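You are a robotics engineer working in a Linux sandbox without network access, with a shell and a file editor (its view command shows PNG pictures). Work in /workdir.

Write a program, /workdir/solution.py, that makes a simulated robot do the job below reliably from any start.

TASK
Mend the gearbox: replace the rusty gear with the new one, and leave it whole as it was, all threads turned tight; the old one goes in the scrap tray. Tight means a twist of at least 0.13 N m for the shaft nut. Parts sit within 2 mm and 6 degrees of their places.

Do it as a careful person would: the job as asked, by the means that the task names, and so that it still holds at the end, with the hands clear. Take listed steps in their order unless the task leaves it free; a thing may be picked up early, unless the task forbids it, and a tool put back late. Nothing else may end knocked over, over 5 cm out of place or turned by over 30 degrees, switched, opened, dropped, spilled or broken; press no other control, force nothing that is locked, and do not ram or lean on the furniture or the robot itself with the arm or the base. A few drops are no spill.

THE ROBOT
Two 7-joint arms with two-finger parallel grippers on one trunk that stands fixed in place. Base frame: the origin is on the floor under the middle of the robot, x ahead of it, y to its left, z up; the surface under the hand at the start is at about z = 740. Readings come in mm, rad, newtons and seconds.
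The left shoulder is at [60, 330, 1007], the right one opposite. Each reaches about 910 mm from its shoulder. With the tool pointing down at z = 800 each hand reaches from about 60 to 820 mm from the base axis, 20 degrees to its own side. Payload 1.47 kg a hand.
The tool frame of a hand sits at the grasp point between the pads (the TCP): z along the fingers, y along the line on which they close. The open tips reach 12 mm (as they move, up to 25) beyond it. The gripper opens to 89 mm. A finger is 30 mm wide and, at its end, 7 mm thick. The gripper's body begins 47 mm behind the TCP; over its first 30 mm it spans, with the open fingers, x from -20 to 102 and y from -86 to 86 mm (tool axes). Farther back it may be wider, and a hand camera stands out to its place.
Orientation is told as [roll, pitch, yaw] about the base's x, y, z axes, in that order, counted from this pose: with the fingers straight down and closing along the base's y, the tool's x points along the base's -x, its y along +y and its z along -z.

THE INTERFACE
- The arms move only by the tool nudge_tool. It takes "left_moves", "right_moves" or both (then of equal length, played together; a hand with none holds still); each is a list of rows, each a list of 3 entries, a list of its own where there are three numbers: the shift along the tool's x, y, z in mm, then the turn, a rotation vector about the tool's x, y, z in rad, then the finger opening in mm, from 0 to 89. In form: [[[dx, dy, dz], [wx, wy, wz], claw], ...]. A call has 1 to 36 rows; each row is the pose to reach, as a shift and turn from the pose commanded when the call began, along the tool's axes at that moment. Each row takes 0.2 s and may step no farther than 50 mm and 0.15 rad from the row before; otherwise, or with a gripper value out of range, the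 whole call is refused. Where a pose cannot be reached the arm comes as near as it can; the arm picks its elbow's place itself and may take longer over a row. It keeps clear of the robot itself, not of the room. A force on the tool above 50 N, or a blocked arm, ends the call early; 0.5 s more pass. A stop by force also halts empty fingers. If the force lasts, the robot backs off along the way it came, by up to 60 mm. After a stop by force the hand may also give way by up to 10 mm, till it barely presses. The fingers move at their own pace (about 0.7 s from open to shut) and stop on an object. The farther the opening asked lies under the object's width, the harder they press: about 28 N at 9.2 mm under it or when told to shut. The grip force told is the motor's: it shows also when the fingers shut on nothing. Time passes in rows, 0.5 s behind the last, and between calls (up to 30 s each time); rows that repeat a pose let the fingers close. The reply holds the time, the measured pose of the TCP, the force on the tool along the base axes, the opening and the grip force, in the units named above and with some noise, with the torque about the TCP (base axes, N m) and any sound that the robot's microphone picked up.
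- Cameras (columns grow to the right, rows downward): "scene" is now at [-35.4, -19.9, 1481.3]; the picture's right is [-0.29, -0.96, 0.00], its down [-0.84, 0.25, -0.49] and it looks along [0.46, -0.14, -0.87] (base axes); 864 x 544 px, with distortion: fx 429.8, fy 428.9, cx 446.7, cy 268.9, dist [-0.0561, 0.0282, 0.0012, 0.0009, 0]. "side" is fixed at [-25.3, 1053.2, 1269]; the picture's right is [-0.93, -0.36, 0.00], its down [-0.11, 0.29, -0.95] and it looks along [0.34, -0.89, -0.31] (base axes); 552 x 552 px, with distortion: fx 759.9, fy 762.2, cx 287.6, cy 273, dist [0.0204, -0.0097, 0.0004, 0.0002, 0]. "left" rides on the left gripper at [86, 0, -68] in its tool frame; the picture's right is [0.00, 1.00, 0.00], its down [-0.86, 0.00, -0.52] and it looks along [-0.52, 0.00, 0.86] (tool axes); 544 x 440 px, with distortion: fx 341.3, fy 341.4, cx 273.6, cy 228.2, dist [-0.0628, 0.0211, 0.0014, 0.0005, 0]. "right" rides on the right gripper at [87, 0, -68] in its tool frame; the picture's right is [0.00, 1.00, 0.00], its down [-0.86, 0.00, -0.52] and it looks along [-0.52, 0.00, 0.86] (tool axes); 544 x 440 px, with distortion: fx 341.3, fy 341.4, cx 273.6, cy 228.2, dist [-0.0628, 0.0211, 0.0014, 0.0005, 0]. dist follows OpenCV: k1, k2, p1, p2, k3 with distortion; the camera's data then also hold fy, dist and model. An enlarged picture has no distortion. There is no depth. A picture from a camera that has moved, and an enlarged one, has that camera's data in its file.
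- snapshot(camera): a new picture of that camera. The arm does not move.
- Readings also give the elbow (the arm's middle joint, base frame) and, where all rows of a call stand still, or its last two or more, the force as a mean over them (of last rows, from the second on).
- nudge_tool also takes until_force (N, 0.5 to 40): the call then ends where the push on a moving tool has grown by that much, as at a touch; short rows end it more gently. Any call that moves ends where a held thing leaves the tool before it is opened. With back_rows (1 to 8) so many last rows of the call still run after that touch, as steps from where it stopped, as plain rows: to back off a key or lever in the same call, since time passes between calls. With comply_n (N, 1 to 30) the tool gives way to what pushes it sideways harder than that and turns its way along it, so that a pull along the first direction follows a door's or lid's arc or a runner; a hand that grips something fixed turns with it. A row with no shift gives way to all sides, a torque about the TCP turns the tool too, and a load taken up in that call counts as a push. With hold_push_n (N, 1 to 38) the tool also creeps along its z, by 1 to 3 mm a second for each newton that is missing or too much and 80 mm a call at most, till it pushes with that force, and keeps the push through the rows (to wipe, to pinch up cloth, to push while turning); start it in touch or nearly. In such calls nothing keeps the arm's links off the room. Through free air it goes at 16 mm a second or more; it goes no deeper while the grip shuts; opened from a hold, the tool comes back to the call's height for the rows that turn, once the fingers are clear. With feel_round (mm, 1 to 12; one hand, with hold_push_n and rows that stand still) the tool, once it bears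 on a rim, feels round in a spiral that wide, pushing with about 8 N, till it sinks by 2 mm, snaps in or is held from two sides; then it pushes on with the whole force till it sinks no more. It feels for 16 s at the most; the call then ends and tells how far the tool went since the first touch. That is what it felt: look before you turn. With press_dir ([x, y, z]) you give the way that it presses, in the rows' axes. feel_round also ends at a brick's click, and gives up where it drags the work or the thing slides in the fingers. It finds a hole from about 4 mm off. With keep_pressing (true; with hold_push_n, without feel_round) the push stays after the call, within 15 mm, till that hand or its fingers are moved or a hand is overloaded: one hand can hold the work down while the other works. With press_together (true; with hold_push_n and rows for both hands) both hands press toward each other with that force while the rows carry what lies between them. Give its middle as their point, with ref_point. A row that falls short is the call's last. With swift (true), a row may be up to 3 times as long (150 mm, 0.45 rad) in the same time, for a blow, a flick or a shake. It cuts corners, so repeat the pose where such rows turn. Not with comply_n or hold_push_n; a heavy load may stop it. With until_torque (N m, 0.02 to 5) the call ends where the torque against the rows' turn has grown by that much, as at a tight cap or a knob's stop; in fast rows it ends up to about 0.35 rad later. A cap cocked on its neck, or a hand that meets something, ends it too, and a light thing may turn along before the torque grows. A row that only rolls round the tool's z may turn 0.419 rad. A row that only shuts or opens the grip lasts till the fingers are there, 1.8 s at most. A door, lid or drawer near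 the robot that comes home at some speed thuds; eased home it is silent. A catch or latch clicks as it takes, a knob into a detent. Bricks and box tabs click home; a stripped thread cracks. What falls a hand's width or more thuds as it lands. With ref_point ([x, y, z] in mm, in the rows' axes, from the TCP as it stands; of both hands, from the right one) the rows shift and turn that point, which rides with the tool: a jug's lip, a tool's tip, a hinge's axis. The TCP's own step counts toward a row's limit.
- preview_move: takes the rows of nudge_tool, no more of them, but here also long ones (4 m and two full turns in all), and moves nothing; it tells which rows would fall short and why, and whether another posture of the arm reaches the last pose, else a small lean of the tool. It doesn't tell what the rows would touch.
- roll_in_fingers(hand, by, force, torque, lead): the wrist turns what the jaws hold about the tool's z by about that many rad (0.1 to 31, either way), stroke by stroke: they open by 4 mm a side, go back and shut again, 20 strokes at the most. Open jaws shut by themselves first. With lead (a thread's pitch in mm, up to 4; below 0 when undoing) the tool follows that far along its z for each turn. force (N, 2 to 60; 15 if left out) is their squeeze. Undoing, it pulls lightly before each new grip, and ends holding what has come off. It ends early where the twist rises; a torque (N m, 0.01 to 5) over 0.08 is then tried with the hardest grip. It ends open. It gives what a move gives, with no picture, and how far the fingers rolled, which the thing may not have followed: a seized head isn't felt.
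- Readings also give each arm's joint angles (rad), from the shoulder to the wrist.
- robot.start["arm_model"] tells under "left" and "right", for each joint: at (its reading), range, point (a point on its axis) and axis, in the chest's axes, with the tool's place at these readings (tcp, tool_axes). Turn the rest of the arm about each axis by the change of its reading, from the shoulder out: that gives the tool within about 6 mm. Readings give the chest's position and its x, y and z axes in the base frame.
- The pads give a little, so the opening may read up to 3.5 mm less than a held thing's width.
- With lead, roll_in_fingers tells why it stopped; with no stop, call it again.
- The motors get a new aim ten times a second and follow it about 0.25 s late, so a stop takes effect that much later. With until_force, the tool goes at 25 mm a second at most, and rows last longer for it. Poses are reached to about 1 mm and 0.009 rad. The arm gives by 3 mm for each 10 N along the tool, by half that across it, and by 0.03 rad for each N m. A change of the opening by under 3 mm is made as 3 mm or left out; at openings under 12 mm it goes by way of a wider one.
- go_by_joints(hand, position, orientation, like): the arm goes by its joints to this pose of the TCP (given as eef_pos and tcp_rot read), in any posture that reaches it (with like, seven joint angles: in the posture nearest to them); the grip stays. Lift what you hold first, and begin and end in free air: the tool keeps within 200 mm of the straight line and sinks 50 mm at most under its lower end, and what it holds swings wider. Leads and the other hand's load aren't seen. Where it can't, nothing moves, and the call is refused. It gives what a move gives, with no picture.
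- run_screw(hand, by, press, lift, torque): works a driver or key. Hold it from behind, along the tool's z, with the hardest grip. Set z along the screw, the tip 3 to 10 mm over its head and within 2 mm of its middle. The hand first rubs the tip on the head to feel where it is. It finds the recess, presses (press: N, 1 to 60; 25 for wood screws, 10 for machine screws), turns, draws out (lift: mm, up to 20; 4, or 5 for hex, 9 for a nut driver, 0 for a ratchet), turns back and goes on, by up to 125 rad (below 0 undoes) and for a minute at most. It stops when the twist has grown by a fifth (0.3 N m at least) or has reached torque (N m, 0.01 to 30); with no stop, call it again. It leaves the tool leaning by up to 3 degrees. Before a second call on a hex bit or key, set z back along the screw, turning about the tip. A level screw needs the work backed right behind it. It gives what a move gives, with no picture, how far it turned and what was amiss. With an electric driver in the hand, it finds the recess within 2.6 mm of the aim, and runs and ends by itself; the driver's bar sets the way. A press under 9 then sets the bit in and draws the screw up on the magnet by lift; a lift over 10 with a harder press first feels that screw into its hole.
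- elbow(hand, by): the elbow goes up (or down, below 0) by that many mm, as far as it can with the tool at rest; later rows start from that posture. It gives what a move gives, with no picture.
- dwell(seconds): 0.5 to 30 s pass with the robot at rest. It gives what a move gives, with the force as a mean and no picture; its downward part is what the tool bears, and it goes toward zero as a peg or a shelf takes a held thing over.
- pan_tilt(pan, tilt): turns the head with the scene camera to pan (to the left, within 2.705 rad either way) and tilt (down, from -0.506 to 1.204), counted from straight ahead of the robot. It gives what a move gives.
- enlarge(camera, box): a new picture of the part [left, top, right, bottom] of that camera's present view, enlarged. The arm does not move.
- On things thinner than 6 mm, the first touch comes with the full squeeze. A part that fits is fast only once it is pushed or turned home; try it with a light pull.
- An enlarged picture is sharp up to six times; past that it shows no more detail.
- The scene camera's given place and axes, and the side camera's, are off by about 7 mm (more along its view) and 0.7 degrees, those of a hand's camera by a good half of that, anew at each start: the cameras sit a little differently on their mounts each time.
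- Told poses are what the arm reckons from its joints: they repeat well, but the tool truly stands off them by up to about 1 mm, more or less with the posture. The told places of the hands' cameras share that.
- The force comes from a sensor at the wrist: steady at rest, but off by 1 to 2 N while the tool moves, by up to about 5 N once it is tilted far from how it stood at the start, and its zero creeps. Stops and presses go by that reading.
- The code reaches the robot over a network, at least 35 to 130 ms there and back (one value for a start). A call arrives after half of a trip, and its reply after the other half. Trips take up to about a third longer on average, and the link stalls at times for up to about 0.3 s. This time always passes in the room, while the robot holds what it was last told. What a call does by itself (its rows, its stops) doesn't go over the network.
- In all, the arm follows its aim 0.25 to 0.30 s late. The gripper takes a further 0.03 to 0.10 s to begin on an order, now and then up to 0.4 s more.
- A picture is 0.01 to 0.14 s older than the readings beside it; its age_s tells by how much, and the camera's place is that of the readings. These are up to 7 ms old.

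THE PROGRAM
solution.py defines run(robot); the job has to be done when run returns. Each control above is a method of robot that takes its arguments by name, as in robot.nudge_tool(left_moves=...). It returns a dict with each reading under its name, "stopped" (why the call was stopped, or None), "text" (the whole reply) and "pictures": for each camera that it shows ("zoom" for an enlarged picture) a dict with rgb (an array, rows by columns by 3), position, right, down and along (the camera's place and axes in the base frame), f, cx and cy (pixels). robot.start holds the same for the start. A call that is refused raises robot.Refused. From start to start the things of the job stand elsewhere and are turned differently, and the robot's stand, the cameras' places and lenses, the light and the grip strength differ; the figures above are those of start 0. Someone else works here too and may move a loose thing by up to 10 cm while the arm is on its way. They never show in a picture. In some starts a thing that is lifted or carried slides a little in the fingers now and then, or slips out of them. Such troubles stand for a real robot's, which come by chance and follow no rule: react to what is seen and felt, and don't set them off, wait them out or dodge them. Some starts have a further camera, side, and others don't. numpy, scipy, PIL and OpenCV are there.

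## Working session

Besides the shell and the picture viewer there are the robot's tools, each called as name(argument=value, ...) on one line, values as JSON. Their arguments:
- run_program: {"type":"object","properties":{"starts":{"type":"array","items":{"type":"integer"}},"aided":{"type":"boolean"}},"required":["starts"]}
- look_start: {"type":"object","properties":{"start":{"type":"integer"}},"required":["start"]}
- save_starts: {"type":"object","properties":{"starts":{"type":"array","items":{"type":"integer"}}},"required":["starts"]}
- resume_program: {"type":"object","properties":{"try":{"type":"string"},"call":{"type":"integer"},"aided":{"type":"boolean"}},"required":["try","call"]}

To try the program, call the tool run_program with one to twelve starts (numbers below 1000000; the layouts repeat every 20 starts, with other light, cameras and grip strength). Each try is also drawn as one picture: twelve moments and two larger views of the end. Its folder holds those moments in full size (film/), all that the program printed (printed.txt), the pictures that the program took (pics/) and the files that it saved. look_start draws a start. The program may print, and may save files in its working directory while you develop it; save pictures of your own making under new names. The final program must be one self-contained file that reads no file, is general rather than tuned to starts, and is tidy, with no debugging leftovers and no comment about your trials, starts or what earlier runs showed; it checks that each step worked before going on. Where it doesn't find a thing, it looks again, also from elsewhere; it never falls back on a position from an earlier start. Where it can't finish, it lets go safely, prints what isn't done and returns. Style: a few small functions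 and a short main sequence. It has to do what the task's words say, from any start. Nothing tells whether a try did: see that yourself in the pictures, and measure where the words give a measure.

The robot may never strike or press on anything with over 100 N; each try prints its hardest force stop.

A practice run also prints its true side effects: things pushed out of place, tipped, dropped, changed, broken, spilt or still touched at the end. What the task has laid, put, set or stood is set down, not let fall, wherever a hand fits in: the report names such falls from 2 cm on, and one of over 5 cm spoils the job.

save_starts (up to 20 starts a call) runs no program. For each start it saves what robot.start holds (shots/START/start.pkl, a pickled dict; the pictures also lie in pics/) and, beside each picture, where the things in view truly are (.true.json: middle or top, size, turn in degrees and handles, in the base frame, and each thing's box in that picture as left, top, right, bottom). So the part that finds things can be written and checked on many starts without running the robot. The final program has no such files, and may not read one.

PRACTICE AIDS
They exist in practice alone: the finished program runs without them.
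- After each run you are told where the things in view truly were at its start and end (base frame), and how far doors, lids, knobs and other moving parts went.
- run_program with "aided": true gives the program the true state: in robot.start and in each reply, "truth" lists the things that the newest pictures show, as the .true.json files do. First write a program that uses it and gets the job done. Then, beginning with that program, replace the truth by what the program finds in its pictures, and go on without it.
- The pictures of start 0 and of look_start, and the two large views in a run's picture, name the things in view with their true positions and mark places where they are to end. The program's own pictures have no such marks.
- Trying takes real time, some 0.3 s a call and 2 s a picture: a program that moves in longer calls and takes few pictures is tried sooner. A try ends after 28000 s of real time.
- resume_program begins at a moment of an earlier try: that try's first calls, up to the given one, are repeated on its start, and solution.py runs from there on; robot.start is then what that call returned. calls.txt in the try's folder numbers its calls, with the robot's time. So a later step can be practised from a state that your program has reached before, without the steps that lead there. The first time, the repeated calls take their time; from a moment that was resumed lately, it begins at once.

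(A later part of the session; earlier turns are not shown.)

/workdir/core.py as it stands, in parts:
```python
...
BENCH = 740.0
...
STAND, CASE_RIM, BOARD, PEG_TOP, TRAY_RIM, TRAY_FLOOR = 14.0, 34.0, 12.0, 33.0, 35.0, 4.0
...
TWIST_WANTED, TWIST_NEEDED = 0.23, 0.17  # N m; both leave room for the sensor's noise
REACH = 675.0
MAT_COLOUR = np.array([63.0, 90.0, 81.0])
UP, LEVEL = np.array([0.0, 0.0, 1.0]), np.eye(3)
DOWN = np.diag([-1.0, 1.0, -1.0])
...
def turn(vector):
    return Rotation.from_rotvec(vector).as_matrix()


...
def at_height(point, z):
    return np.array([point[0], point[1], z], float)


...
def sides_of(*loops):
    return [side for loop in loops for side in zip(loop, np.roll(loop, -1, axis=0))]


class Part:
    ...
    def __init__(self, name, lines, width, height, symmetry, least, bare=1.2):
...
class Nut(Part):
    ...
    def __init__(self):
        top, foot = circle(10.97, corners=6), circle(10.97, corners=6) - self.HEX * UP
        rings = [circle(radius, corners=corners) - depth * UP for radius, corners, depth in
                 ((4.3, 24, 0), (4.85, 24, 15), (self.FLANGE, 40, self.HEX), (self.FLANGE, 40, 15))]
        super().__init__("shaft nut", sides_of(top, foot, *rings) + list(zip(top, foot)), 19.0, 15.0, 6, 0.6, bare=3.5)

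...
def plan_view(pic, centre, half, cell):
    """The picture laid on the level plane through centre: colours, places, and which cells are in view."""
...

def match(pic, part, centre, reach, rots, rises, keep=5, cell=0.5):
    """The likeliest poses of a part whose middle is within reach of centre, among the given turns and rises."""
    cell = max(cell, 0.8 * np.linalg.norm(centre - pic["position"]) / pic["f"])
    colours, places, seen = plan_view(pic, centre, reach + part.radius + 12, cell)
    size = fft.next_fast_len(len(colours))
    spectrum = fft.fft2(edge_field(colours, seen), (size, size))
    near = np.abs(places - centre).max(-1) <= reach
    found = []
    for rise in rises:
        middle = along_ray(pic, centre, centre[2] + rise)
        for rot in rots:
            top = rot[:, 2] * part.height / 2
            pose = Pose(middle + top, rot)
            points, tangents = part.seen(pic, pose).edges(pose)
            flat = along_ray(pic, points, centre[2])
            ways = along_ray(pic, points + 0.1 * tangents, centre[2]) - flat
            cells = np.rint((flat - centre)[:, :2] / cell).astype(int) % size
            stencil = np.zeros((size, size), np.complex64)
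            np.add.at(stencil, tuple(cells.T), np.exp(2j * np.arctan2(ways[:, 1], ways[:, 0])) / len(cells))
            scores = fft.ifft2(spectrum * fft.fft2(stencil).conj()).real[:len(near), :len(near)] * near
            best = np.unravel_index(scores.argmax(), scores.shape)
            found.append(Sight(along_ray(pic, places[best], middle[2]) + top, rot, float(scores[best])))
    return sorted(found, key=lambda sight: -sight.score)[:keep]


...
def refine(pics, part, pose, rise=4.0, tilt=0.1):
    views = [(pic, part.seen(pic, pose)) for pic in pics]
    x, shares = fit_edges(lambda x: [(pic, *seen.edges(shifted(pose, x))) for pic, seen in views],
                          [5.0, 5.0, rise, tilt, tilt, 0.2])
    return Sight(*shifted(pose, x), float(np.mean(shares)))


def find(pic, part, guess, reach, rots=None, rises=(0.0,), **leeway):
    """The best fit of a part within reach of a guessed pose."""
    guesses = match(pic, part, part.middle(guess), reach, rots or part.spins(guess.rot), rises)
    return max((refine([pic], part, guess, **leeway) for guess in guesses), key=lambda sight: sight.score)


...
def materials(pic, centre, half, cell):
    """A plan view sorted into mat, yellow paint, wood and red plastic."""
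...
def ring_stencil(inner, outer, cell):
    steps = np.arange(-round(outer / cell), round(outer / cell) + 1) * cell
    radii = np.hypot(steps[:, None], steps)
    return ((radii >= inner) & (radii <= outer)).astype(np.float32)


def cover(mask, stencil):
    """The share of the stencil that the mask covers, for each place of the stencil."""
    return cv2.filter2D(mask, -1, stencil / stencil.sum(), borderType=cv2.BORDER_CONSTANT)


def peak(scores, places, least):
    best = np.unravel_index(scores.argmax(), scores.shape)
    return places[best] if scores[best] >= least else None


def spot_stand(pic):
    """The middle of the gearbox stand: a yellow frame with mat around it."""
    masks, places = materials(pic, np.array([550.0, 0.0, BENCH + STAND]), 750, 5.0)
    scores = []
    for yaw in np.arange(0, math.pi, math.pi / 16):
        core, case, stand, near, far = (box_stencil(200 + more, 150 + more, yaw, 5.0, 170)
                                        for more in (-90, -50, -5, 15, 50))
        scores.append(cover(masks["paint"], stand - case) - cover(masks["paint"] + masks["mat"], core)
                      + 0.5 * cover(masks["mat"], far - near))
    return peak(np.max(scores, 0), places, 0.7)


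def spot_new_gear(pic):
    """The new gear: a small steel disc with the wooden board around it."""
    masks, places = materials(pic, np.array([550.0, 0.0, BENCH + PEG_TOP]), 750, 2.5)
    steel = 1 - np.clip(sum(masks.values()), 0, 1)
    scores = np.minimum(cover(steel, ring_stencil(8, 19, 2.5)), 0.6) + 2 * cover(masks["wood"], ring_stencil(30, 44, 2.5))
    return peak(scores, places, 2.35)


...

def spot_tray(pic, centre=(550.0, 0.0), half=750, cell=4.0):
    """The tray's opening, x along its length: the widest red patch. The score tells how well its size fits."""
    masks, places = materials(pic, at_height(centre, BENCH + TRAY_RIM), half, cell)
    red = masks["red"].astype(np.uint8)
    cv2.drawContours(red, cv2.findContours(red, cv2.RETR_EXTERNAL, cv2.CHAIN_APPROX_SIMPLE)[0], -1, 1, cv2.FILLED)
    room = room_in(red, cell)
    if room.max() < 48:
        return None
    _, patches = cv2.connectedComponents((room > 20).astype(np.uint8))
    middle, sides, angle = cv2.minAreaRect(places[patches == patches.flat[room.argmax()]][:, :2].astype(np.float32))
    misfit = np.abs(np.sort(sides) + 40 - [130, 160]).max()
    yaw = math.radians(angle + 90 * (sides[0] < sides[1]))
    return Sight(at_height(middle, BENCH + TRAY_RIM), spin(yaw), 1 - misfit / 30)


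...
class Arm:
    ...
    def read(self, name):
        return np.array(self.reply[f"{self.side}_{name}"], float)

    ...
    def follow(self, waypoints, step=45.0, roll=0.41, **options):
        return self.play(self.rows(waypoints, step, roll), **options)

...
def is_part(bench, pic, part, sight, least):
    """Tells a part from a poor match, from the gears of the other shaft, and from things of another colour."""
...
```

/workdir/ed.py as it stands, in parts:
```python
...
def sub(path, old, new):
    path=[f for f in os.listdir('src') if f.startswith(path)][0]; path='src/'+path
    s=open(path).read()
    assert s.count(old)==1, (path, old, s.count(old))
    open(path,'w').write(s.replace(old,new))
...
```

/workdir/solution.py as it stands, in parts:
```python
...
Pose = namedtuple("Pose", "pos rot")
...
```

```bash
cd /workdir && sed -n 800,1110p solution.py
```

```text
    bench.board, bench.tray = bench.board + bench.head_error, Pose(bench.tray.pos + bench.head_error, bench.tray.rot)


def survey_gearbox(bench):
    """Notes where each part sits in the gearbox."""
    spotted, arm = at_height(bench.gearbox, BENCH + NUT_TOP), bench.fitter
    arm.rest()
    afar = bench.scene_zoom(spotted, 90)
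    nut = calibrate(bench, bench.use(arm), NUT, spotted)
    under = nut.pos - NUT.height * UP
    arm.move(*view_pose(bench, under, arm.aim.rot, 30, 110), claw=50)
    plate = find(arm.zoom(under, 62), PLATE, Pose(under, LEVEL), 25, rise=0.5, tilt=1e-3)
    if plate.score < 0.4 or abs(span(plate.pos, under) - 21) > 2:
        raise Mishap("the bridge plate was not seen")
    outward = spin(yaw_of(plate.rot) + math.pi * (plate.rot[:, 0] @ (under - plate.pos) < 0))
    bench.top, bench.gearbox, bench.yaw = nut.pos[2] - NUT_TOP, under - 21 * outward[:, 0], yaw_of(outward)
    bench.seats.update({NUT: nut, PLATE: Pose(bench.gearbox, outward)})
    for level, part in enumerate((RED, YELLOW, BLUE, RUSTY)):
        bench.seats[part] = Pose(under - UP * (PLATE.height + level * part.height), outward)
    align_head(bench, afar, spotted)
    bench.where.update({**bench.seats, NEW: Pose(bench.board, outward)})
    bench.seats[NEW] = bench.seats[RUSTY]


# ---------------------------------------------------------------- finding a part

def tint(pic, points):
    """How reddish and how yellowish the picture is at these points."""
    red, green, blue = np.log(sample(pic["rgb"], project(pic, points)[None])[0] + 6.0).T
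    return np.median([red - green, green - blue], axis=1)


def in_work_area(bench, point):
    """Whether a hand can go there, if need be by leaning; the leaflet stands behind the gearbox."""
    return (point[0] < bench.gearbox[0] + 110 and -8 < point[2] - bench.top < 130
            and any(arm.reaches(point, 70) for arm in bench.arms))


def is_part(bench, pic, part, sight, least):
    """Tells a part from a poor match, from the gears of the other shaft, and from things of another colour."""
    middle = part.middle(sight)
    if sight.score < least or not in_work_area(bench, middle):
        return False
    if not isinstance(part, Gear):
        return part is PLATE or tint(pic, middle + circle(7.0))[1] > 0.25
    if span(middle, 2 * bench.gearbox - bench.seats[NUT].pos) < 12 and middle[2] < bench.gearbox[2] - 10:
        return False
    if part is NEW and span(middle, bench.where[RUSTY].pos) < 15:
        return False
    if tilt_of(sight.rot) > 1:
        return True
    ring, face = (tint(pic, sight.pos + circle(radius) @ sight.rot.T) for radius in (15.2, 18.3))
    if np.linalg.norm(ring - face - part.ring) > 0.12 + 0.35 * np.linalg.norm(part.ring):
        return False
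    return face[0] > 0.02 if part is RUSTY else face[0] < 0.2 or part is not NEW


def on_shaft(bench, pose):
    return span(pose.pos, bench.seats[NUT].pos) < 8


def nearest_turn(part, rot, near):
    """Of the turns in which the part looks as it does in rot, the one nearest to near."""
    return rot @ spin(part.pitch * round(yaw_of(rot.T @ near) / part.pitch))


def look_at(bench, arm, part, guess, rot):
    """A close look at a part where it is thought to be; its pose, or None."""
    beyond = 25.0 if part is NUT else 75.0 if on_shaft(bench, guess) else 50.0
    if part is not NUT and tilt_of(guess.rot) > 1:
        rot, beyond = spin(math.atan2(-guess.rot[1, 2], -guess.rot[0, 2])), -10.0
    travel(bench, arm, view_pose(bench, guess.pos, rot, beyond), claw=part.width + 14)
    pic = arm.zoom(guess.pos, part.radius + 22)
    sight = find(pic, part, guess, 20, part.spins(guess.rot) + part.lying() * (part is NUT), (-6, 0, 6))
    sight = refine([pic], part, sight)
    if tilt_of(sight.rot) < 0.2:
        level = refine([pic], part, Pose(sight.pos, spin(yaw_of(sight.rot))), tilt=1e-4)
        sight = level if level.score > sight.score - 0.05 or tilt_of(sight.rot) < 0.06 else sight
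    if not is_part(bench, pic, part, sight, part.least):
        return None
    bench.where[part] = Pose(sight.pos, nearest_turn(part, sight.rot, bench.where[part].rot))
    return bench.where[part]


def guesses_in(bench, pic, part, centre, reach, rots, rises):
    """The one or two likeliest places of a part in a wide picture."""
    centre = at_height(centre, bench.top + part.height / 2)
    guesses = match(pic, part, centre, reach, rots, rises, keep=20, cell=0.8)
    sights = [refine([pic], part, guess, 10.0, 0.3) for guess in guesses]
    sights = sorted((sight for sight in sights if is_part(bench, pic, part, sight, 0.4)), key=lambda sight: -sight.score)
    return sights[:1] + [sight for sight in sights if span(sight.pos, sights[0].pos) > 20][:1]


def strays(bench, part):
    """The places of things that have turned up on the bench, nearest to the part's last place first."""
    for arm in bench.arms:
        arm.rest()
    pic = bench.scene()
    known = [pose.pos for other, pose in bench.where.items() if other is not part]
    places = [place for place in spot_changes(dict(pic, rgb=bench.untouched), pic)
              if in_work_area(bench, place) and all(span(place, pos) > 14 for pos in known)]
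    return sorted(places, key=lambda place: span(place, bench.where[part].pos))[:3]


def search(bench, part):
    """Guesses for a lost part: near its last place, on the gearbox, then anywhere; first from one side, then from the other."""
    def view(place, half, beyond, above):
        arm = bench.use(bench.arm_for(place))
        travel(bench, arm, view_pose(bench, place, bench.across(arm) @ side, beyond, above), claw=89)
        return arm.zoom(place, half) if half else with_gradients(arm.snapshot())

    def guesses(pic, place, reach, rises, *kinds):
        return ((guess, side) for rots in kinds for guess in guesses_in(bench, pic, part, place, reach, rots, rises))

    last, box = at_height(bench.where[part].pos, bench.top), at_height(bench.gearbox, bench.top + CASE_RIM)
    lying, leaning = part.lying(), part.leaning(0.35, 0.7)
    for side in (LEVEL, spin(math.pi)):
        yield from guesses(view(last, None, -40, 240), last, 130, (0, 14), lying)
        if span(last, box) < 200:
            yield from guesses(view(box, 105, 0, 200), box, 100, range(10, 120, 15), lying, leaning)
        for place in strays(bench, part):
            yield from guesses(view(place, 70, 10, 130), place, 50, (0, 10, 20), lying, leaning, part.on_edge())


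def locate(bench, part, preferred=None, rot=None):
    """The arm for a part, and the part's pose as that arm sees it now."""
    for guess, side in itertools.chain([(bench.where[part], LEVEL)], search(bench, part)):
        arm = bench.use(bench.arm_for(guess.pos, preferred))
        pose = look_at(bench, arm, part, guess, bench.across(arm) @ side if rot is None else rot)
        if pose and arm.calibrated:
            return arm, pose
        if pose:
            calibrate(bench, arm, part, pose.pos)
            return locate(bench, part, arm, rot)
    raise Mishap(f"the {part.name} was not found")


# ---------------------------------------------------------------- planning a grip

def gearbox_outline():
    """Points on the upper edges of the gearbox without its loose parts; x points from its middle to the stud."""
    shaft = [circle(r, 21) + z * UP for r, z in ((4, STUD_TOP), (8, SHOULDER), (12, 39))]
    cluster = [circle(r, -21) + z * UP for r, z in ((4, PIN_TOP), (14, SHOULDER), (19, 66), (22, 53), (31, 39))]
    rounded = np.sign(circle(1, corners=90)) * np.abs(circle(1, corners=90)) ** 0.55
    bosses = [circle(6, corners=12) + place for place in (*rectangle(60, 96), *rectangle(140, 0)[:2])]
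    case = np.vstack([rounded * [67, 46, 0], rounded * [63, 42, 0], *bosses]) + [-2.5, 6.5, CASE_RIM]
    bolts = [circle(4.5, corners=6) + place + (STAND + 4) * UP for place in rectangle(176, 126)]
    stand = np.mgrid[-100:101:10, -75:76:10, STAND:STAND + 1].reshape(3, -1).T
    return np.vstack([*shaft, *cluster, case, *bolts, stand])


def obstacles(bench, but):
    """Points on the edges of the gearbox, the tray and the other parts."""
    gearbox = at_height(bench.gearbox, bench.top) + gearbox_outline() @ bench.seats[PLATE].rot.T
    rim = np.vstack([np.linspace(a, b, 20) for a, b in sides_of(rectangle(158, 128))])
    parts = [part.edges(pose)[0][::3] for part, pose in bench.where.items() if part is not but]
    return np.vstack([gearbox, bench.tray.pos + rim @ bench.tray.rot.T, *parts])


def lowest_of(rot, claw):
    """The height of the hand's lowest corner above its TCP."""
    tips = rectangle(30, claw + 14) - tip_reach(claw) * UP
    body = np.vstack([rectangle(40, 172), rectangle(40, 60) - [86, 0, 0]]) + 44 * UP
    return float((np.vstack([tips, body]) @ rot[2]).min())


def clash(points, hand, claw):
    """How deep the hand would cut into the points as it comes along its fingers to this pose."""
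    x, y, z = ((points - hand.pos) @ hand.rot).T
    out, tips = np.abs(y) - claw / 2, -tip_reach(claw)
    fingers = np.where(np.abs(x) < 16.5, np.interp(out, [-7, -6, 8, 9, 17, 42], [999, tips, tips, -8, -8, 40]), 999)
    body = np.interp(x, [-109, -108, 24, 25, 50, 51], [999, 44, 44, 72, 72, 999])
    return float(np.max((z - np.minimum(fingers, body))[out < 45], initial=0.0))


def righting(hold):
    """The hand's lean that brings a part held so as near to upright as the hand's shape allows over the bench."""
    x, y, z = hold[:, 2]
    return turn([np.clip(math.atan2(y, math.hypot(x, z)), -0.6, 0.6), 0, 0]) @ turn([0, np.clip(-math.atan2(x, z), -0.45, 0.9), 0])


def grip_height(bench, part):
    """How far above a part's top the TCP stands in the grip; at the seat the gripper's body must clear the stud."""
    return max(tip_reach(part.width) + part.bare - part.height, bench.top + STUD_TOP - 45 - bench.seats[part].pos[2])


def grip_poses(bench, arm, part, pose):
    """The hand's poses in which the pads could take the part, each with how far it is from the usual one."""
    usual = pose.rot @ bench.seats[part].rot.T @ bench.across(arm)
    usual = nearest_turn(part, pose.rot, bench.across(arm)) if part is NUT else usual
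    steps = {NUT: 4, PLATE: 2}.get(part, 1)
    dips, asides = ([0.0], [0]) if on_shaft(bench, pose) else (np.arange(24) * math.tau / 24, [0, -8, 8])
    for step, dip, aside in itertools.product(range(round(steps * math.tau / part.pitch)), dips, asides):
        angle, odd = step * part.pitch / steps, bool(dip or aside or step % steps)
        rot = usual @ spin(angle) @ turn([0, dip, 0])
        if tilt_of(rot) < 0.95:
            deepest = tip_reach(part.width_in(rot.T @ pose.rot)) + part.bare - part.height
            height = part.height / 2 + (deepest if odd else grip_height(bench, part))
            oddness = 0.3 * abs(wrapped(angle)) * (tilt_of(pose.rot) < 0.3) + odd + bool(aside) + 2 * bool(step % steps)
            yield Pose(part.middle(pose) + rot @ [aside, 0, height], rot), oddness


def plan_grip(bench, arm, part, pose):
    """The best grip: deep on the part, clear of other things, able to right it, and unlike any that has failed."""
    points, floor = obstacles(bench, part), max(part.edges(pose)[0][:, 2].min(), bench.top)
    points = points[np.linalg.norm(points - pose.pos, axis=1) < 150]
    plans = []
    for hand, cost in grip_poses(bench, arm, part, pose):
        hold = hand.rot.T @ pose.rot
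        sunk = floor + 1 - hand.pos[2] - lowest_of(hand.rot, part.width_in(hold))
        back = max(clash(points, hand, part.width_in(hold) + 12), sunk / hand.rot[2, 2])
        cost += back + 2 * tilt_of(hand.rot) + 10 * tilt_of(righting(hold) @ hold)
        cost += np.linalg.norm(arm.shortfall(hand)) + np.interp(abs(arm.wrist(hand)), [2.6, 2.95, 3.0], [0, 4, 99])
        cost += 3 * sum(np.linalg.norm(pos - pose.pos) < 5 and np.abs(rot - hand.rot).max() < 0.4
                        for pos, rot in bench.failed)
        plans.append((cost, back, Pose(hand.pos + back * hand.rot[:, 2], hand.rot)))
    cost, back, hand = min(plans, key=lambda plan: plan[0])
    return hand


# ---------------------------------------------------------------- picking and laying

def straddle(bench, arm, part, hand, width):
    """Brings the open fingers down to both sides of a part."""
    travel(bench, arm, Pose(hand.pos + hand.rot[:, 2] * (part.height + 2), hand.rot), width + 12)
    arm.feel(hand.pos, 6.0)
    if np.linalg.norm(arm.aim.pos - hand.pos) > 6:
        raise Mishap(f"the fingers did not get round the {part.name}")


def check_grip(arm, part, width):
    if not -3.5 < arm.read("opening") - width < 5:
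        raise Mishap(f"the fingers did not close on the {part.name}")


def pick(bench, arm, part, pose):
    hand = plan_grip(bench, arm, part, pose)
    width = part.width_in(hand.rot.T @ pose.rot)
    bench.failed.append(Pose(pose.pos, hand.rot))
    straddle(bench, arm, part, hand, width)
    arm.move(arm.aim.pos, claw=width - 12)
    check_grip(arm, part, width)
    arm.load, arm.hold = part, compose(inverse(arm.pose()), pose)
    if span(pose.pos, bench.gearbox) < 100:
        arm.move(at_height(arm.aim.pos, bench.headroom(pose.pos)), step=10.0)
    bench.failed.pop()


def holds_level(arm):
    pos, rot = arm.hold
    return tilt_of(rot) < 0.1 and abs(pos[0]) < 5 and arm.load.width_in(rot) == arm.load.width


def take(bench, part, goal, level=True):
    """Gets the part into the hand that reaches the goal; to change hands or level it, it is laid down between."""
    taker = bench.arm_for(goal)
    for _ in range(7):
        holder = bench.holder()
        if holder is taker and (holds_level(holder) or not level):
            return taker
        if holder:
            lay(bench, holder, free_spot(bench, holder, taker))
        arm, pose = locate(bench, part, taker)
        pick(bench, arm, part, pose)
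    raise Mishap(f"the {part.name} could not be taken up level")


def check_hold(arm):
    """Measures how the part lies in the fingers, which centre it between them."""
    pic = arm.zoom(compose(arm.pose(), arm.hold).pos, arm.load.radius + 8)
    part, hand = arm.load, arm.pose()
    rots = [hand.rot @ turn([0, dip, 0]) @ arm.hold.rot @ spin(angle)
            for dip in np.linspace(-0.45, 0.45, 7) for angle in np.linspace(-0.12, 0.12, 7)]
    sight = find(pic, part.between_pads(arm.hold), compose(hand, arm.hold), 9, rots, (-6, -3, 0), rise=10.0)
    if sight.score > 0.4:
        pos, rot = compose(inverse(hand), sight)
        rot, dip = nearest_turn(part, rot, arm.hold.rot), lean_of(rot)[1]
        arm.hold = Pose(pos * [1, 0, 1], turn([0, dip * (abs(dip) > 0.025), 0]) @ spin(yaw_of(rot)))
    return sight.score > 0.4 and holds_level(arm)


def laying_pose(arm, place, rot):
    """The hand's pose in which the held part, as upright as may be, or a fingertip just touches the place."""
    hand = Pose(np.zeros(3), rot @ righting(arm.hold.rot))
    held = compose(hand, arm.hold)
    low = min(arm.load.edges(held)[0][:, 2].min(), lowest_of(hand.rot, arm.load.width_in(arm.hold.rot)))
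    return Pose(place - at_height(arm.load.middle(held), low), hand.rot)


def bare_places(bench, part, arms):
    """Bare places on the mat or the board, in front of the gearbox, that these arms reach; the best first."""
    masks, places = materials(bench.scene(), at_height(bench.gearbox, bench.top), 480, 4.0)
    table = cv2.morphologyEx(masks["mat"], cv2.MORPH_CLOSE, np.ones((1, 101), np.uint8))
    on_mat = np.minimum(room_in(masks["mat"], 4.0), room_in(table, 4.0) - 12)
    on_board = room_in(masks["wood"], 4.0) * (np.linalg.norm(places - bench.board, axis=-1) < 260) - 8
    room = np.maximum(on_mat, on_board) - part.radius
    places = places + (on_board > on_mat)[..., None] * BOARD * UP
    costs = np.linalg.norm((places - bench.gearbox)[..., :2], axis=-1) + 25 * np.maximum(26 - room, 0)
    costs += 3 * np.maximum(275 - places[..., 0], 0)
    for arm in arms:
        stretch = np.linalg.norm(places[..., :2] - arm.shoulder, axis=-1)
        costs += np.where((stretch < 260) | (stretch > REACH - 20), np.inf, np.maximum(np.abs(stretch - 450) - 130, 0))
    costs[(room < 12) | (places[..., 0] > bench.gearbox[0] - 60)] = np.inf
    return places.reshape(-1, 3)[np.argsort(costs, axis=None)[:np.isfinite(costs).sum()]]


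def free_spot(bench, arm, taker):
    """A place where the arm can lay its part down and the taker can pick it up."""
    part, points = arm.load, obstacles(bench, arm.load)
    laying = laying_pose(arm, np.zeros(3), bench.across(arm)), part.width_in(arm.hold.rot) + 20
    taking = Pose(UP * tip_reach(part.width), bench.across(taker)), part.width + 20
```

```bash
cd /workdir && sed -n 1110,1365p solution.py
```

```text
    taking = Pose(UP * tip_reach(part.width), bench.across(taker)), part.width + 20
    for _ in range(2):
        for place in bare_places(bench, part, {arm, taker}):
            apart = np.linalg.norm((points - place)[:, :2], axis=1).min() > part.radius + 10
            apart = apart and all(span(place, pos) > 50 for pos, _ in bench.failed)
            if apart and not any(clash(points - place, *grip) for grip in (laying, taking)):
                return place
        arm.rest()
    raise Mishap(f"there is no room to lay the {part.name} down")


def lay(bench, arm, place, rot=None, guarded=12.0):
    """Sets the held part down on the place, by touch."""
    part, hand = arm.load, laying_pose(arm, place, bench.across(arm) if rot is None else rot)
    doubt = 9.0 if tilt_of(arm.hold.rot) + tilt_of(bench.where[part].rot) < 0.1 else part.radius
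    bench.failed.append(Pose(place, hand.rot))
    travel(bench, bench.use(arm), Pose(hand.pos + max(guarded, doubt + 3) * UP, hand.rot))
    if not arm.feel(hand.pos - doubt * UP, 3.0) or np.linalg.norm(arm.aim.pos - hand.pos) > doubt:
        raise Mishap(f"the {part.name} did not come to rest where it should")
    bench.failed.pop()
    bench.where[part] = compose(hand, arm.hold)
    arm.release()


# ---------------------------------------------------------------- the gears and the plate

def prepare(bench):
    """Calibrates the arm that serves the tray, and brings the new gear within the fitter's reach."""
    arm, nut = bench.arm_for(bench.tray.pos), bench.seats[NUT].pos
    if arm.reaches(nut) and not arm.calibrated:
        calibrate(bench, bench.use(arm), NUT, nut)
    if bench.holder() or not bench.fitter.reaches(locate(bench, NEW)[1].pos, -5):
        arm = take(bench, NEW, bench.where[NEW].pos, level=False)
        lay(bench, arm, free_spot(bench, arm, bench.fitter))


def park(bench, part):
    arm = take(bench, part, bench.gearbox, level=False)
    lay(bench, arm, free_spot(bench, arm, arm))


def view_tray(bench, arm):
    """Looks down into the tray; gives the hand's turn in which the fingers open toward two of its corners."""
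    def cornerwise():
        yaw = arm.sign * 2.1
        return spin(yaw + wrapped(yaw_of(bench.tray.rot) + math.pi / 4 - yaw, math.pi / 2))

    for _ in range(3):
        travel(bench, bench.use(arm), view_pose(bench, bench.tray.pos, cornerwise(), -20, 210))
        tray = spot_tray(arm.snapshot(), bench.tray.pos, 240, 2.0)
        if tray is None:
            arm.rest()
        bench.tray = tray or spot(bench, spot_tray, "scrap tray")
        if tray and tray.score > 0.5:
            return cornerwise()
    raise Mishap("the scrap tray was not seen whole")


def scrap(bench, part):
    arm = take(bench, part, bench.tray.pos)
    rot = view_tray(bench, arm)
    lay(bench, arm, at_height(bench.tray.pos, bench.top + TRAY_FLOOR), rot, TRAY_RIM + 4)
    arm, pose = locate(bench, part, arm, rot)
    view_tray(bench, arm)
    x, y, _ = np.abs(compose(inverse(bench.tray), pose).pos)
    if x > 60 or y > 45:
        raise Mishap(f"the {part.name} does not lie in the tray")


def lower_onto(bench, arm, seat, rot, entries, slack):
    """Brings the held part down to within slack of the seat; it creeps where its foot meets one of the entries."""
    part = arm.load
    travel(bench, arm, Pose(at_height(seat.pos, bench.headroom(seat.pos)), rot))
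    if not check_hold(arm):
        park(bench, part)
        raise Mishap(f"the {part.name} had shifted in the fingers")
    goal = compose(Pose(seat.pos, nearest_turn(part, seat.rot, rot @ arm.hold.rot)), inverse(arm.hold))
    gaps = [bench.top + entry + part.height - seat.pos[2] for entry in entries]
    arm.follow([(at_height(goal.pos, z), goal.rot, arm.claw) for z in (arm.aim.pos[2], goal.pos[2] + gaps[0] + 4)], 15.0)
    ladder = [gaps[0] + 2.5]
    while ladder[-1] > -2:
        ladder.append(ladder[-1] - (1.5 if any(-3 < ladder[-1] - gap < 5 for gap in gaps + [-2]) else 4.0))
    for _ in range(3):
        left, foot = arm.pose().pos[2] - goal.pos[2], at_height(arm.aim.pos, goal.pos[2])
        if left > slack:
            arm.play([(foot + gap * UP, goal.rot, arm.claw) for gap in ladder if gap < left], until_force=5.0)
    if arm.pose().pos[2] > goal.pos[2] + slack:
        arm.play(2 * [(*arm.aim, arm.claw)], hold_push_n=8, feel_round=4)
    if arm.pose().pos[2] > goal.pos[2] + slack:
        raise Mishap(f"the {part.name} did not go onto the shaft")


def is_seated(bench, part, pose):
    pos, rot = compose(inverse(bench.seats[part]), pose)
    return (np.abs(pos) < [2, 2, 3]).all() and tilt_of(rot) < 0.1 and abs(wrapped(yaw_of(rot), part.pitch)) < 0.085


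def fit(bench, part):
    seat, arm = bench.seats[part], take(bench, part, bench.gearbox)
    entries = [STUD_TOP, PIN_TOP] if part is PLATE else [SHOULDER]
    lower_onto(bench, arm, seat, bench.across(arm), entries, 6.0)
    bench.where[part] = Pose(seat.pos, compose(arm.pose(), arm.hold).rot)
    arm.release()
    if not is_seated(bench, part, locate(bench, part)[1]):
        raise Mishap(f"the {part.name} does not sit in its place")


# ---------------------------------------------------------------- the nut

def nut_on_stud(bench):
    """Looks for the nut; its pose, with the height felt, if it is on the stud, else None."""
    arm, nut = locate(bench, NUT)
    if span(nut.pos, bench.seats[NUT].pos) > 4 or nut.pos[2] < bench.gearbox[2] or tilt_of(nut.rot) > 0.2:
        return None
    return Pose(at_height(bench.seats[NUT].pos, feel_top(arm, NUT, nut.pos)), spin(yaw_of(nut.rot)))


def wrench(bench, arm, top, angle):
    """The hand's pose at the nut on the stud, turned by that angle from the middle of the wrist's range."""
    pos = at_height(bench.seats[NUT].pos, top + grip_height(bench, NUT))
    return Pose(pos, spin(arm.bearing(pos) + math.pi + angle))


def stroke(bench, arm, nut, way):
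    """The hand's first and last pose for the longest turn of the nut (way 1 undoes), and the nut's pose after it."""
    lost = way * yaw_of(wrench(bench, arm, 0, -way * SWING).rot.T @ nut.rot)
    lost = (lost + 0.1) % NUT.pitch - 0.1
    top = max(nut.pos[2] + way * LEAD * (2 * SWING - lost) / math.tau, bench.seats[NUT].pos[2])
    start, end = wrench(bench, arm, nut.pos[2], way * (lost - SWING)), wrench(bench, arm, top, way * SWING)
    return start, end, Pose(at_height(nut.pos, top), end.rot)


def wind_back(arm, start):
    """Waypoints that let go of the nut and turn the open hand to the start of a stroke."""
    claw = NUT.width + 12
    return [(*arm.aim, claw), (start.pos, spin(yaw_of(arm.aim.rot)), claw), (*start, claw)]


def unscrew(bench):
    """Turns the nut till a light pull takes it off."""
    arm, nut = bench.fitter, nut_on_stud(bench)
    if nut is None:
        return
    straddle(bench, arm, NUT, stroke(bench, arm, nut, 1)[0], NUT.width)
    shut = NUT.width - 12
    for _ in range(12):
        start, end, nut = stroke(bench, arm, nut, 1)
        arm.follow(wind_back(arm, start))
        slack = arm.read("wrist_force")[2]
        arm.follow([(*start, shut), (*end, shut)] + 2 * [(end.pos + 2.2 * UP, end.rot, shut)])
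        check_grip(arm, NUT, NUT.width)
        if arm.read("wrist_force")[2] > slack - 1.5 and not arm.move(end.pos + 8 * UP, step=2.0, until_force=4.0):
            arm.load, arm.hold = NUT, Pose(-grip_height(bench, NUT) * UP, LEVEL)
            return
    raise Mishap("the nut did not come off")


def tighten(arm, idle):
    """Turns the nut on in small steps; tells whether it took the twist."""
    readings, twist, width = [idle], 0.0, arm.read("opening")
    while twist < TWIST_WANTED and arm.read("opening") < width + 1.2:
        pose = Pose(arm.aim.pos, arm.aim.rot @ spin(-0.06))
        if abs(arm.wrist(pose)) > SWING + 0.25 or (len(readings) > 8 and twist < 0.06):
            return False
        arm.move(*pose)
        readings.append(arm.read("ft_torque")[2])
        twist = max(twist, np.mean(readings[-2:]) - idle)
    return twist >= TWIST_NEEDED


def screw_down(bench, arm, nut):
    shut, idle = NUT.width - 12, [arm.read("ft_torque")[2]]
    for _ in range(14):
        start, end, nut = stroke(bench, arm, nut, -1)
        arm.follow(wind_back(arm, start) + [(*start, shut)])
        check_grip(arm, NUT, NUT.width)
        idle.append(arm.read("ft_torque")[2])
        near = nut.pos[2] < bench.seats[NUT].pos[2] + 0.8
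        if arm.move(end.pos - 0.5 * UP, end.rot, roll=0.25 if near else 0.41, until_torque=0.1):
            if tighten(arm, np.median(idle)):
                return
            nut = Pose(arm.aim.pos - grip_height(bench, NUT) * UP, arm.aim.rot)
    raise Mishap("the nut did not come tight")


def fasten(bench):
    arm, seat = bench.fitter, bench.seats[NUT]
    nut = nut_on_stud(bench) if span(bench.where[NUT].pos, seat.pos) < 15 and not arm.load else None
    if nut:
        straddle(bench, arm, NUT, stroke(bench, arm, nut, -1)[0], NUT.width)
    else:
        take(bench, NUT, bench.gearbox)
        nut = Pose(seat.pos + THREAD * UP, wrench(bench, arm, 0, SWING).rot)
        lower_onto(bench, arm, nut, nut.rot, [STUD_TOP], 2.2)
    bench.where[NUT], arm.load = seat, None
    screw_down(bench, arm, nut)
    arm.release()
    nut = nut_on_stud(bench)
    if nut is None or nut.pos[2] > seat.pos[2] + 1.8:
        unscrew(bench)
        raise Mishap("the nut did not come down to its seat")


# ---------------------------------------------------------------- the job

def back_off(bench):
    """Opens the empty hands and lifts all hands off the work."""
    for arm in bench.arms:
        if not arm.resting and bench.gearbox is not None:
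            if not arm.load:
                arm.release()
            arm.move(at_height(arm.aim.pos, max(arm.aim.pos[2], bench.headroom(arm.aim.pos))), step=20.0)


def attempt(bench, step, *args, tries=8):
    bench.failed.clear()
    for count in range(tries):
        try:
            if count:
                back_off(bench)
            return step(bench, *args)
        except (Mishap, bench.robot.Refused) as mishap:
            print(f"Setback: {mishap}")
    raise Stuck("too many setbacks")


def withdraw(bench):
    """Lays down what a hand still holds and takes both hands away."""
    for arm in bench.arms:
        if arm.load:
            lay(bench, arm, free_spot(bench, arm, arm))
        arm.rest()


def run(robot):
    bench = Bench(robot)
    steps = [("find the things", survey_bench), ("measure the gearbox", survey_gearbox),
             ("lay the new gear ready", prepare), ("undo the nut", unscrew)]
    steps += [(f"lay the {part.name} aside", park, part) for part in (NUT, PLATE, RED, YELLOW, BLUE)]
    steps += [("put the rusty gear in the scrap tray", scrap, RUSTY)]
    steps += [(f"fit the {part.name}", fit, part) for part in (NEW, BLUE, YELLOW, RED, PLATE)]
    steps += [("tighten the nut", fasten), ("take the hands away", withdraw)]
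    try:
        while steps:
            attempt(bench, *steps[0][1:])
            steps.pop(0)
    except Stuck as reason:
        print(f"Giving up: {reason}. Not done: {', '.join(step[0] for step in steps)}.")
        try:
            attempt(bench, back_off)
            attempt(bench, withdraw)
        except Stuck:
            print("The hands could not be taken away.")
```

```bash
cd /workdir && awk 'length>120 {print FILENAME": "FNR": "$0}' solution.py; cat ed.py; cat fin; cat mk; cat inj.py
```

```text
solution.py: 218:         super().__init__(name, sides_of(top, top - 12 * UP, *marks) + crests, width, 13.0, teeth, 0.56 if any(ring) else 0.44)
solution.py: 460:     scores = np.minimum(cover(steel, ring_stencil(8, 19, 2.5)), 0.6) + 2 * cover(masks["wood"], ring_stencil(30, 44, 2.5))
solution.py: 486:     (old, places, seen), (new, _, _) = (plan_view(pic, np.array([550.0, 0.0, BENCH + 15]), 750, 3.0) for pic in (before, after))
solution.py: 597:         return self.follow([(pos, self.aim.rot if rot is None else rot, self.claw if claw is None else claw)], **options)
solution.py: 889:     sights = sorted((sight for sight in sights if is_part(bench, pic, part, sight, 0.4)), key=lambda sight: -sight.score)
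solution.py: 905:     """Guesses for a lost part: near its last place, on the gearbox, then anywhere; first from one side, then from the other."""
solution.py: 978:     return turn([np.clip(math.atan2(y, math.hypot(x, z)), -0.6, 0.6), 0, 0]) @ turn([0, np.clip(-math.atan2(x, z), -0.45, 0.9), 0])
solution.py: 1188:     arm.follow([(at_height(goal.pos, z), goal.rot, arm.claw) for z in (arm.aim.pos[2], goal.pos[2] + gaps[0] + 4)], 15.0)
import os; os.chdir('/workdir')
def sub(path, old, new):
    path=[f for f in os.listdir('src') if f.startswith(path)][0]; path='src/'+path
    s=open(path).read()
    assert s.count(old)==1, (path, old, s.count(old))
    open(path,'w').write(s.replace(old,new))
def fn(path, name, new, indent=''):
    """replace a def"""
    import re
    path='src/'+[f for f in os.listdir('src') if f.startswith(path)][0]
    s=open(path).read()
    m=re.search(r'^%sdef %s\(.*?(?=\n+^%s)'%(indent,name,r'\S' if not indent else r' {0,4}\S'), s+'\nX', re.S|re.M)
    assert m, name
    open(path,'w').write(s[:m.start()]+new.strip('\n')+s[m.end():])
#!/usr/bin/env python3
"""final build: no logging"""
import glob,re,ast
s=''.join(open(f).read() for f in sorted(glob.glob('/workdir/src/*.py')))
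out=[l for l in s.split('\n') if 'LOG(' not in l and '# DEBUG' not in l]
s='\n'.join(out).rstrip()+'\n'
ast.parse(s)
open('/workdir/solution.py','w').write(s)
print(len(out),'lines; longest',max(map(len,out)))
#!/bin/bash
cd /workdir
(cat src/*.py; echo 'def LOG(*a): print(*a)') > core.py
cat src/*.py dbg.py $@ > solution.py

import random
_travel, _rng, _dropped = travel, random.Random(), {}
def travel(bench, arm, goal, claw=None):
    part = arm.load
    key = (part, span(goal.pos, bench.gearbox) < 50) if part else None
    if part and span(arm.aim.pos, goal.pos) > 50 and key not in _dropped:
        _dropped[key] = 1
        if _rng.random() < (0.9 if part is NUT else 0.5):
            k = _rng.uniform(0.05, 0.95)
            p = arm.aim.pos + k * (goal.pos - arm.aim.pos)
            _travel(bench, arm, Pose(at_height(p, bench.headroom(p)), arm.aim.rot))
            LOG("INJECT", part.name, arm.aim.pos - at_height(bench.gearbox, 740))
            v = (goal.pos - p) * [1, 1, 0]; v = v / np.linalg.norm(v) * _rng.uniform(0, 15)
            q = at_height(p + v, max(bench.headroom(p + v), arm.aim.pos[2]))
            arm.play([(q, arm.aim.rot, part.width + 8), (q, arm.aim.rot, part.width + 8), (q, arm.aim.rot, part.width + 8), (q, arm.aim.rot, part.width - 12)])
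            arm.move(arm.aim.pos, claw=part.width - 12)
    _travel(bench, arm, goal, claw)
_run = run
def run(robot):
    _rng.seed(SEED + float(robot.start["left_eef_pos"][0]) + float(robot.start["pictures"]["scene"]["f"]))
    _run(robot)
SEED = 1
```

```bash
cd /workdir && cp -r src src_bak28 && cat > /tmp/e.py <<'EOF'
from ed import *
import glob
def anysub(old,new):
    hits=[f for f in glob.glob('src/*.py') if old in open(f).read()]
    assert len(hits)==1,(old,hits)
    sub(hits[0][4:],old,new)
anysub('''        super().__init__(name, sides_of(top, top - 12 * UP, *marks) + crests, width, 13.0, teeth, 0.56 if any(ring) else 0.44)
''','''        lines = sides_of(top, top - 12 * UP, *marks) + crests
        super().__init__(name, lines, width, 13.0, teeth, 0.56 if any(ring) else 0.44)
''')
anysub('''    scores = np.minimum(cover(steel, ring_stencil(8, 19, 2.5)), 0.6) + 2 * cover(masks["wood"], ring_stencil(30, 44, 2.5))
    return peak(scores, places, 2.35)''','''    disc, board = cover(steel, ring_stencil(8, 19, 2.5)), cover(masks["wood"], ring_stencil(30, 44, 2.5))
    return peak(np.minimum(disc, 0.6) + 2 * board, places, 2.35)''')
anysub('''    (old, places, seen), (new, _, _) = (plan_view(pic, np.array([550.0, 0.0, BENCH + 15]), 750, 3.0) for pic in (before, after))
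''','''    old, places, seen = plan_view(before, at_height(AHEAD, BENCH + 15), WIDE, 3.0)
    new, _, _ = plan_view(after, at_height(AHEAD, BENCH + 15), WIDE, 3.0)
''')
anysub('materials(pic, np.array([550.0, 0.0, BENCH + STAND]), 750, 5.0)','materials(pic, at_height(AHEAD, BENCH + STAND), WIDE, 5.0)')
anysub('materials(pic, np.array([550.0, 0.0, BENCH + PEG_TOP]), 750, 2.5)','materials(pic, at_height(AHEAD, BENCH + PEG_TOP), WIDE, 2.5)')
anysub('def spot_tray(pic, centre=(550.0, 0.0), half=750, cell=4.0):','def spot_tray(pic, centre=AHEAD, half=WIDE, cell=4.0):')
anysub('REACH = 675.0\n','REACH = 675.0\nAHEAD, WIDE = (550.0, 0.0), 750.0  # the middle and the half width of the area that an overview covers\n')
anysub('''        return self.follow([(pos, self.aim.rot if rot is None else rot, self.claw if claw is None else claw)], **options)
''','''        waypoint = pos, self.aim.rot if rot is None else rot, self.claw if claw is None else claw
        return self.follow([waypoint], **options)
''')
anysub('''    sights = sorted((sight for sight in sights if is_part(bench, pic, part, sight, 0.4)), key=lambda sight: -sight.score)
''','''    sights = best_first(sight for sight in sights if is_part(bench, pic, part, sight, 0.4))
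''')
anysub('''    return sorted(found, key=lambda sight: -sight.score)[:keep]''','''    return best_first(found)[:keep]''')
anysub('''    return max((refine([pic], part, guess, **leeway) for guess in guesses), key=lambda sight: sight.score)''','''    return best_first(refine([pic], part, guess, **leeway) for guess in guesses)[0]''')
anysub('''def match(pic, part,''','''def best_first(sights):
    return sorted(sights, key=lambda sight: -sight.score)


def match(pic, part,''')
anysub('''"""Guesses for a lost part: near its last place, on the gearbox, then anywhere; first from one side, then from the other."""''',
'''"""Guesses for a lost part: near its last place, on the gearbox, then anywhere; from two sides in turn."""''')
anysub('''    return turn([np.clip(math.atan2(y, math.hypot(x, z)), -0.6, 0.6), 0, 0]) @ turn([0, np.clip(-math.atan2(x, z), -0.45, 0.9), 0])
''','''    roll, dip = np.clip(math.atan2(y, math.hypot(x, z)), -0.6, 0.6), np.clip(-math.atan2(x, z), -0.45, 0.9)
    return turn([roll, 0, 0]) @ turn([0, dip, 0])
''')
anysub('''    arm.follow([(at_height(goal.pos, z), goal.rot, arm.claw) for z in (arm.aim.pos[2], goal.pos[2] + gaps[0] + 4)], 15.0)
''','''    heights = arm.aim.pos[2], goal.pos[2] + gaps[0] + 4
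    arm.follow([(at_height(goal.pos, z), goal.rot, arm.claw) for z in heights], 15.0)
''')
EOF
PYTHONPATH=/workdir python3 /tmp/e.py; grep -n -B1 -A3 "cost, back, hand = min" src/*.py; ./fin
```

```text
src/g_handle.py-196-        plans.append((cost, back, Pose(hand.pos + back * hand.rot[:, 2], hand.rot)))
src/g_handle.py:197:    cost, back, hand = min(plans, key=lambda plan: plan[0])
src/g_handle.py-198-    if cost > 0.3: LOG("plan", round(cost, 1), "back", round(back, 1), "yaw", round(math.degrees(yaw_of(hand.rot))), "tilt", round(math.degrees(tilt_of(hand.rot))), "dip", round(math.degrees(tilt_of(hand.rot.T @ pose.rot))), (part.middle(pose) - hand.pos) @ hand.rot)
src/g_handle.py-199-    return hand
src/g_handle.py-200-
1373 lines; longest 120
```

```bash
cd /workdir && cat lg sl rep; ls runs 2>/dev/null | tail -3; ls
```

```text
#!/bin/bash
d=/workdir/runs/$1; [ -d $d ] || d=$(ls -d /workdir/runs/$1* | tail -1)
sed 's/stopped in row/row/; s/([a-z]* hand): the//; s/ on the tool changed by as much as was asked.*//; s/; the commanded.*//; s/until_//' $d/log.txt | cut -c1-420
#!/bin/bash
# short log: sl RUN [sed range]
/workdir/lg $1 | sed -n "${2:-1,\$}p" | grep -v "dwell\|enlarge\|snapshot" | awk '!/nudge/ || /force/ || /reach/' | sed 's/  */ /g; s/ T\[[^]]*\]//; s/-ringed gear//; s/array//' | cut -c1-${3:-150}
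#!/usr/bin/env python3
"""one line per drop / setback"""
import sys,re,glob
for d in sorted(glob.glob(f'/workdir/runs/{sys.argv[1]}*')):
    L=open(d+'/log.txt').read().split('\n'); print('==',d.split('/')[-1], [l for l in L if l.startswith('STEP')][-1])
    for i,l in enumerate(L):
        m=re.match(r'MISHAP the (.*) has left',l)
        if m:
            j=next((k for k in range(i+1,len(L)) if "'until_force': 6.0" in L[k]),len(L)-1)
            t=[x for x in L[:j] if 'TRUE '+m[1] in x]
            g=re.search(r'bridge plate \[(.*?), (.*?),',next(x for x in L if 'TRUE bridge' in x)); c=re.search(r'\[(.*?), (.*?), (.*?)\] (.*?) (.*)',t[-1])
            print(' ','inj' if any('INJECT' in x for x in L[i-6:i]) else 'SLIP',m[1],'-> rel',int(float(c[1])-float(g[1])),int(float(c[2])-float(g[2])),int(float(c[3])-740),'tilt',c[5],'guesses',sum(x.startswith('guess') for x in L[i:j]),'line',i)
        elif l.startswith(('MISHAP','gap2')): print('    ',l[:70],i)
028_start128
028_start139
028_start147
core.py
dbg.py
dev.py
e1.py
e2.py
e3.py
e4.py
ed.py
exp.py
exp0.py
fin
inj.py
inj2.py
inj3.py
inj4.py
lg
lib_motion.py
log.txt
mine
mk
montage.py
pics
rep
res
runs
shots
sl
solution.py
src
src_bak15
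src_bak19
src_bak28
start0
t1.py
t10.py
t11.py
t12.py
t13.py
t14.py
t15.py
t16.py
t17.py
t18.py
t2.py
t20.py
t21.py
t22.py
t23.py
t24.py
t25.py
t26.py
t27.py
t28.py
t3.py
t4.py
t5.py
t6.py
t7.py
t8.py
t9.py
```

```bash
cd /workdir && cat > /tmp/e.py <<'EOF'
from ed import *
sub('g','plans.append((cost, back, Pose(hand.pos + back * hand.rot[:, 2], hand.rot)))','plans.append((cost, Pose(hand.pos + back * hand.rot[:, 2], hand.rot)))')
sub('g','    cost, back, hand = min(plans, key=lambda plan: plan[0])\n','    cost, hand = min(plans, key=lambda plan: plan[0])  # DEBUG\n')
sub('g','"back", round(back, 1), ','')
sub('g','''@ hand.rot)
    return hand
''','''@ hand.rot)
    return min(plans, key=lambda plan: plan[0])[1]
''')
EOF
PYTHONPATH=/workdir python3 /tmp/e.py; ./fin; python3 - <<'EOF'
import ast,re
s=open('/workdir/solution.py').read()
t=ast.parse(s)
names=set()
for n in ast.walk(t):
    if isinstance(n,(ast.FunctionDef,ast.ClassDef)): names.add(n.name)
    if isinstance(n,ast.Name) and isinstance(n.ctx,ast.Store): names.add(n.id)
    if isinstance(n,ast.Attribute) and isinstance(n.ctx,ast.Store): names.add(n.attr)
for n in sorted(names):
    if len(re.findall(r'\b'+n+r'\b',s))<2: print('unused',n)
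for f in ast.walk(t):
    if isinstance(f,ast.FunctionDef):
        st={n.id for n in ast.walk(f) if isinstance(n,ast.Name) and isinstance(n.ctx,ast.Store)}|{a.arg for a in f.args.args}
        ld={n.id for n in ast.walk(f) if isinstance(n,ast.Name) and isinstance(n.ctx,ast.Load)}
        if st-ld-{'_','self'}: print(f.name,st-ld)
EOF
./sl 028_start127 | grep -n -B8 -A3 "MISHAP" | cut -c1-170 | head -40;  ./sl 028_start124 | grep -n -B8 -A3 "MISHAP" | cut -c1-170 | head -30
```

```text
1372 lines; longest 120
unused run
width_in {'rot'}
contains {'self', 'depth'}
14-STEP measure the gearbox
15- TRUE spare gear board [559.0, 249.0, 752.0] -90.0 0
16- #10 nudge r 3 t14.0 p[688.5,-100.2,969.9] r[-0.009,-0.005,-1.573] F[-0.1,-0.1,0.0] o50.1 j7 -1.223 right hand out of reach, approached as far as the 
17- #13 nudge r 3 t16.0 p[688.7,-98.7,967.1] r[-0.009,-0.003,-1.573] F[-0.1,0.2,0.3] o50.1 j7 -1.22 right hand out of reach, approached as far as the arm
18- #16 nudge r 22 t18.5 p[688.2,-96.4,960.5] r[-0.016,-0.012,-1.855] F[-0.1,0.0,0.2] o50.1 j7 -0.939 right hand out of reach, approached as far as the a
19- #19 nudge r 20 t21.6 p[684.0,-79.2,950.5] r[-0.005,-0.019,-2.651] F[0.0,0.1,0.2] o50.1 j7 -0.113 right hand out of reach, approached as far as the ar
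20- #22 nudge r 3 t23.7 p[683.6,-79.5,951.2] r[-0.002,-0.022,-2.65] F[-0.1,-0.2,0.0] o0.0 j7 -0.117 right hand out of reach, approached as far as the arm
21- #23 nudge r 36 {'force': 3.0} t25.1 p[683.1,-78.6,944.1] r[-0.005,-0.03,-2.65] F[-0.1,0.0,0.2] o0.0 j7 -0.115 right hand out of reach, approached as 
22:MISHAP the shaft nut was not felt
23- #26 go_by r 0 t30.6 p[299.3,-480.0,1119.9] r[0.0,0.002,-1.573] F[0.0,0.2,0.0] o12.0 j7 -2.121 
24- #28 nudge r 17 t35.5 p[694.1,-84.8,996.9] r[-0.002,0.002,-1.573] F[-0.2,0.0,-0.2] o50.1 j7 -1.129 right hand out of reach, approached as far as the a
25- #44 nudge r 15 {'force': 3.0} t54.7 p[664.8,-80.6,880.6] r[0.003,0.003,1.574] F[-0.4,-0.1,0.5] o0.0 j7 1.93 row 6 force
--
56- TRUE shaft nut [665.0, -81.0, 855.0] -98.0 0
57- TRUE shaft nut [665.0, -81.0, 856.0] -157.0 0
58- TRUE shaft nut [664.0, -80.0, 859.0] 143.0 0
59- #117 nudge r 3 {'force': 4.0} t202.8 p[664.4,-80.4,885.5] r[0.003,-0.004,-0.135] F[0.1,0.1,-0.4] o18.8 j7 -2.346 
60- TRUE shaft nut [664.0, -80.0, 865.0] 142.0 0
61-STEP lay the shaft nut aside
62-spot shaft nut [544.674 -79.632 740.307]
63- TRUE shaft nut [571.0, -21.0, 747.0] -172.0 0
64:MISHAP the shaft nut has left the fingers
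65-look shaft nut [563.898 -97.488 753.325] 111.3 95.9 0.1 [-0.25 0.09]
66-guess shaft nut 51 [(([575., -23., 747.]), 2, 0.82)]
67-look shaft nut [573.045 -22.048 747.886] 37.8 0.0 0.83 [0.08 0.5 ]
--
98- TRUE yellow [481.0, 53.0, 758.0] -90.0 0
99- #170 nudge r 9 {'force': 3.0} t283.9 p[481.2,52.9,763.3] r[-0.003,-0.009,-1.562] F[0.1,-0.4,-0.1] o52.9 j7 -0.593 row 7 force
100- TRUE yellow [481.0, 53.0, 747.0] -90.0 0
101-STEP lay the blue aside
102-look blue [665.326 -81.216 799.501] -89.2 0.0 0.82 [-0.09 -0.1 ]
103-plan 0.3 back 0.3 yaw -89 tilt 0 dip 0 [ -0. 0. -17.915]
104- #176 nudge r 7 {'force': 6.0} t292.4 p[665.6,-81.5,817.3] r[0.003,0.0,-1.555] F[0.6,-0.1,-0.2] o61.6 j7 -1.033 
105- TRUE blue [665.0, -81.0, 800.0] -82.0 0
106:MISHAP the blue has left the fingers
107-look blue [670.311 -82.809 755.433] -82.7 0.0 0.16 [-0.1 -0.11]
108-guess blue 4 []
109-guess blue 4 [(([667., -82., 801.]), 1, 0.8)]
8- TRUE blue [465.0, -81.0, 799.0] -90.0 0
9- TRUE rusty gear [465.0, -81.0, 786.0] -90.0 0
10- TRUE new gear [430.0, 295.0, 767.0] -90.0 0
11- TRUE scrap tray [377.0, -369.0, 757.0] -93.0 0
12- #2 go_by r 0 t5.6 p[300.2,-479.8,1119.6] r[0.004,0.0,-1.569] F[0.3,0.4,0.0] o88.7 j7 -2.122 
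13-spotted [395. 320. 773.] [ 340.483 -310.891 775. ] 0.8340591430664063 [430. -25. 754.]
14-STEP measure the gearbox
15- TRUE spare gear board [390.0, 215.0, 753.0] -90.0 0
16:MISHAP the shaft nut was not seen
17- #12 go_by l 0 t16.6 p[299.2,479.8,1119.5] r[0.0,0.0,1.571] F[-0.4,-0.8,-0.4] o61.9 j7 -2.117 
18- #30 nudge l 15 {'force': 3.0} t40.9 p[465.5,-80.8,880.6] r[0.0,0.0,-1.567] F[-0.1,-0.2,0.3] o0.0 j7 2.51 row 14 force
19-felt 856.3413601349979 [465.018 -80.979 865.682]
```

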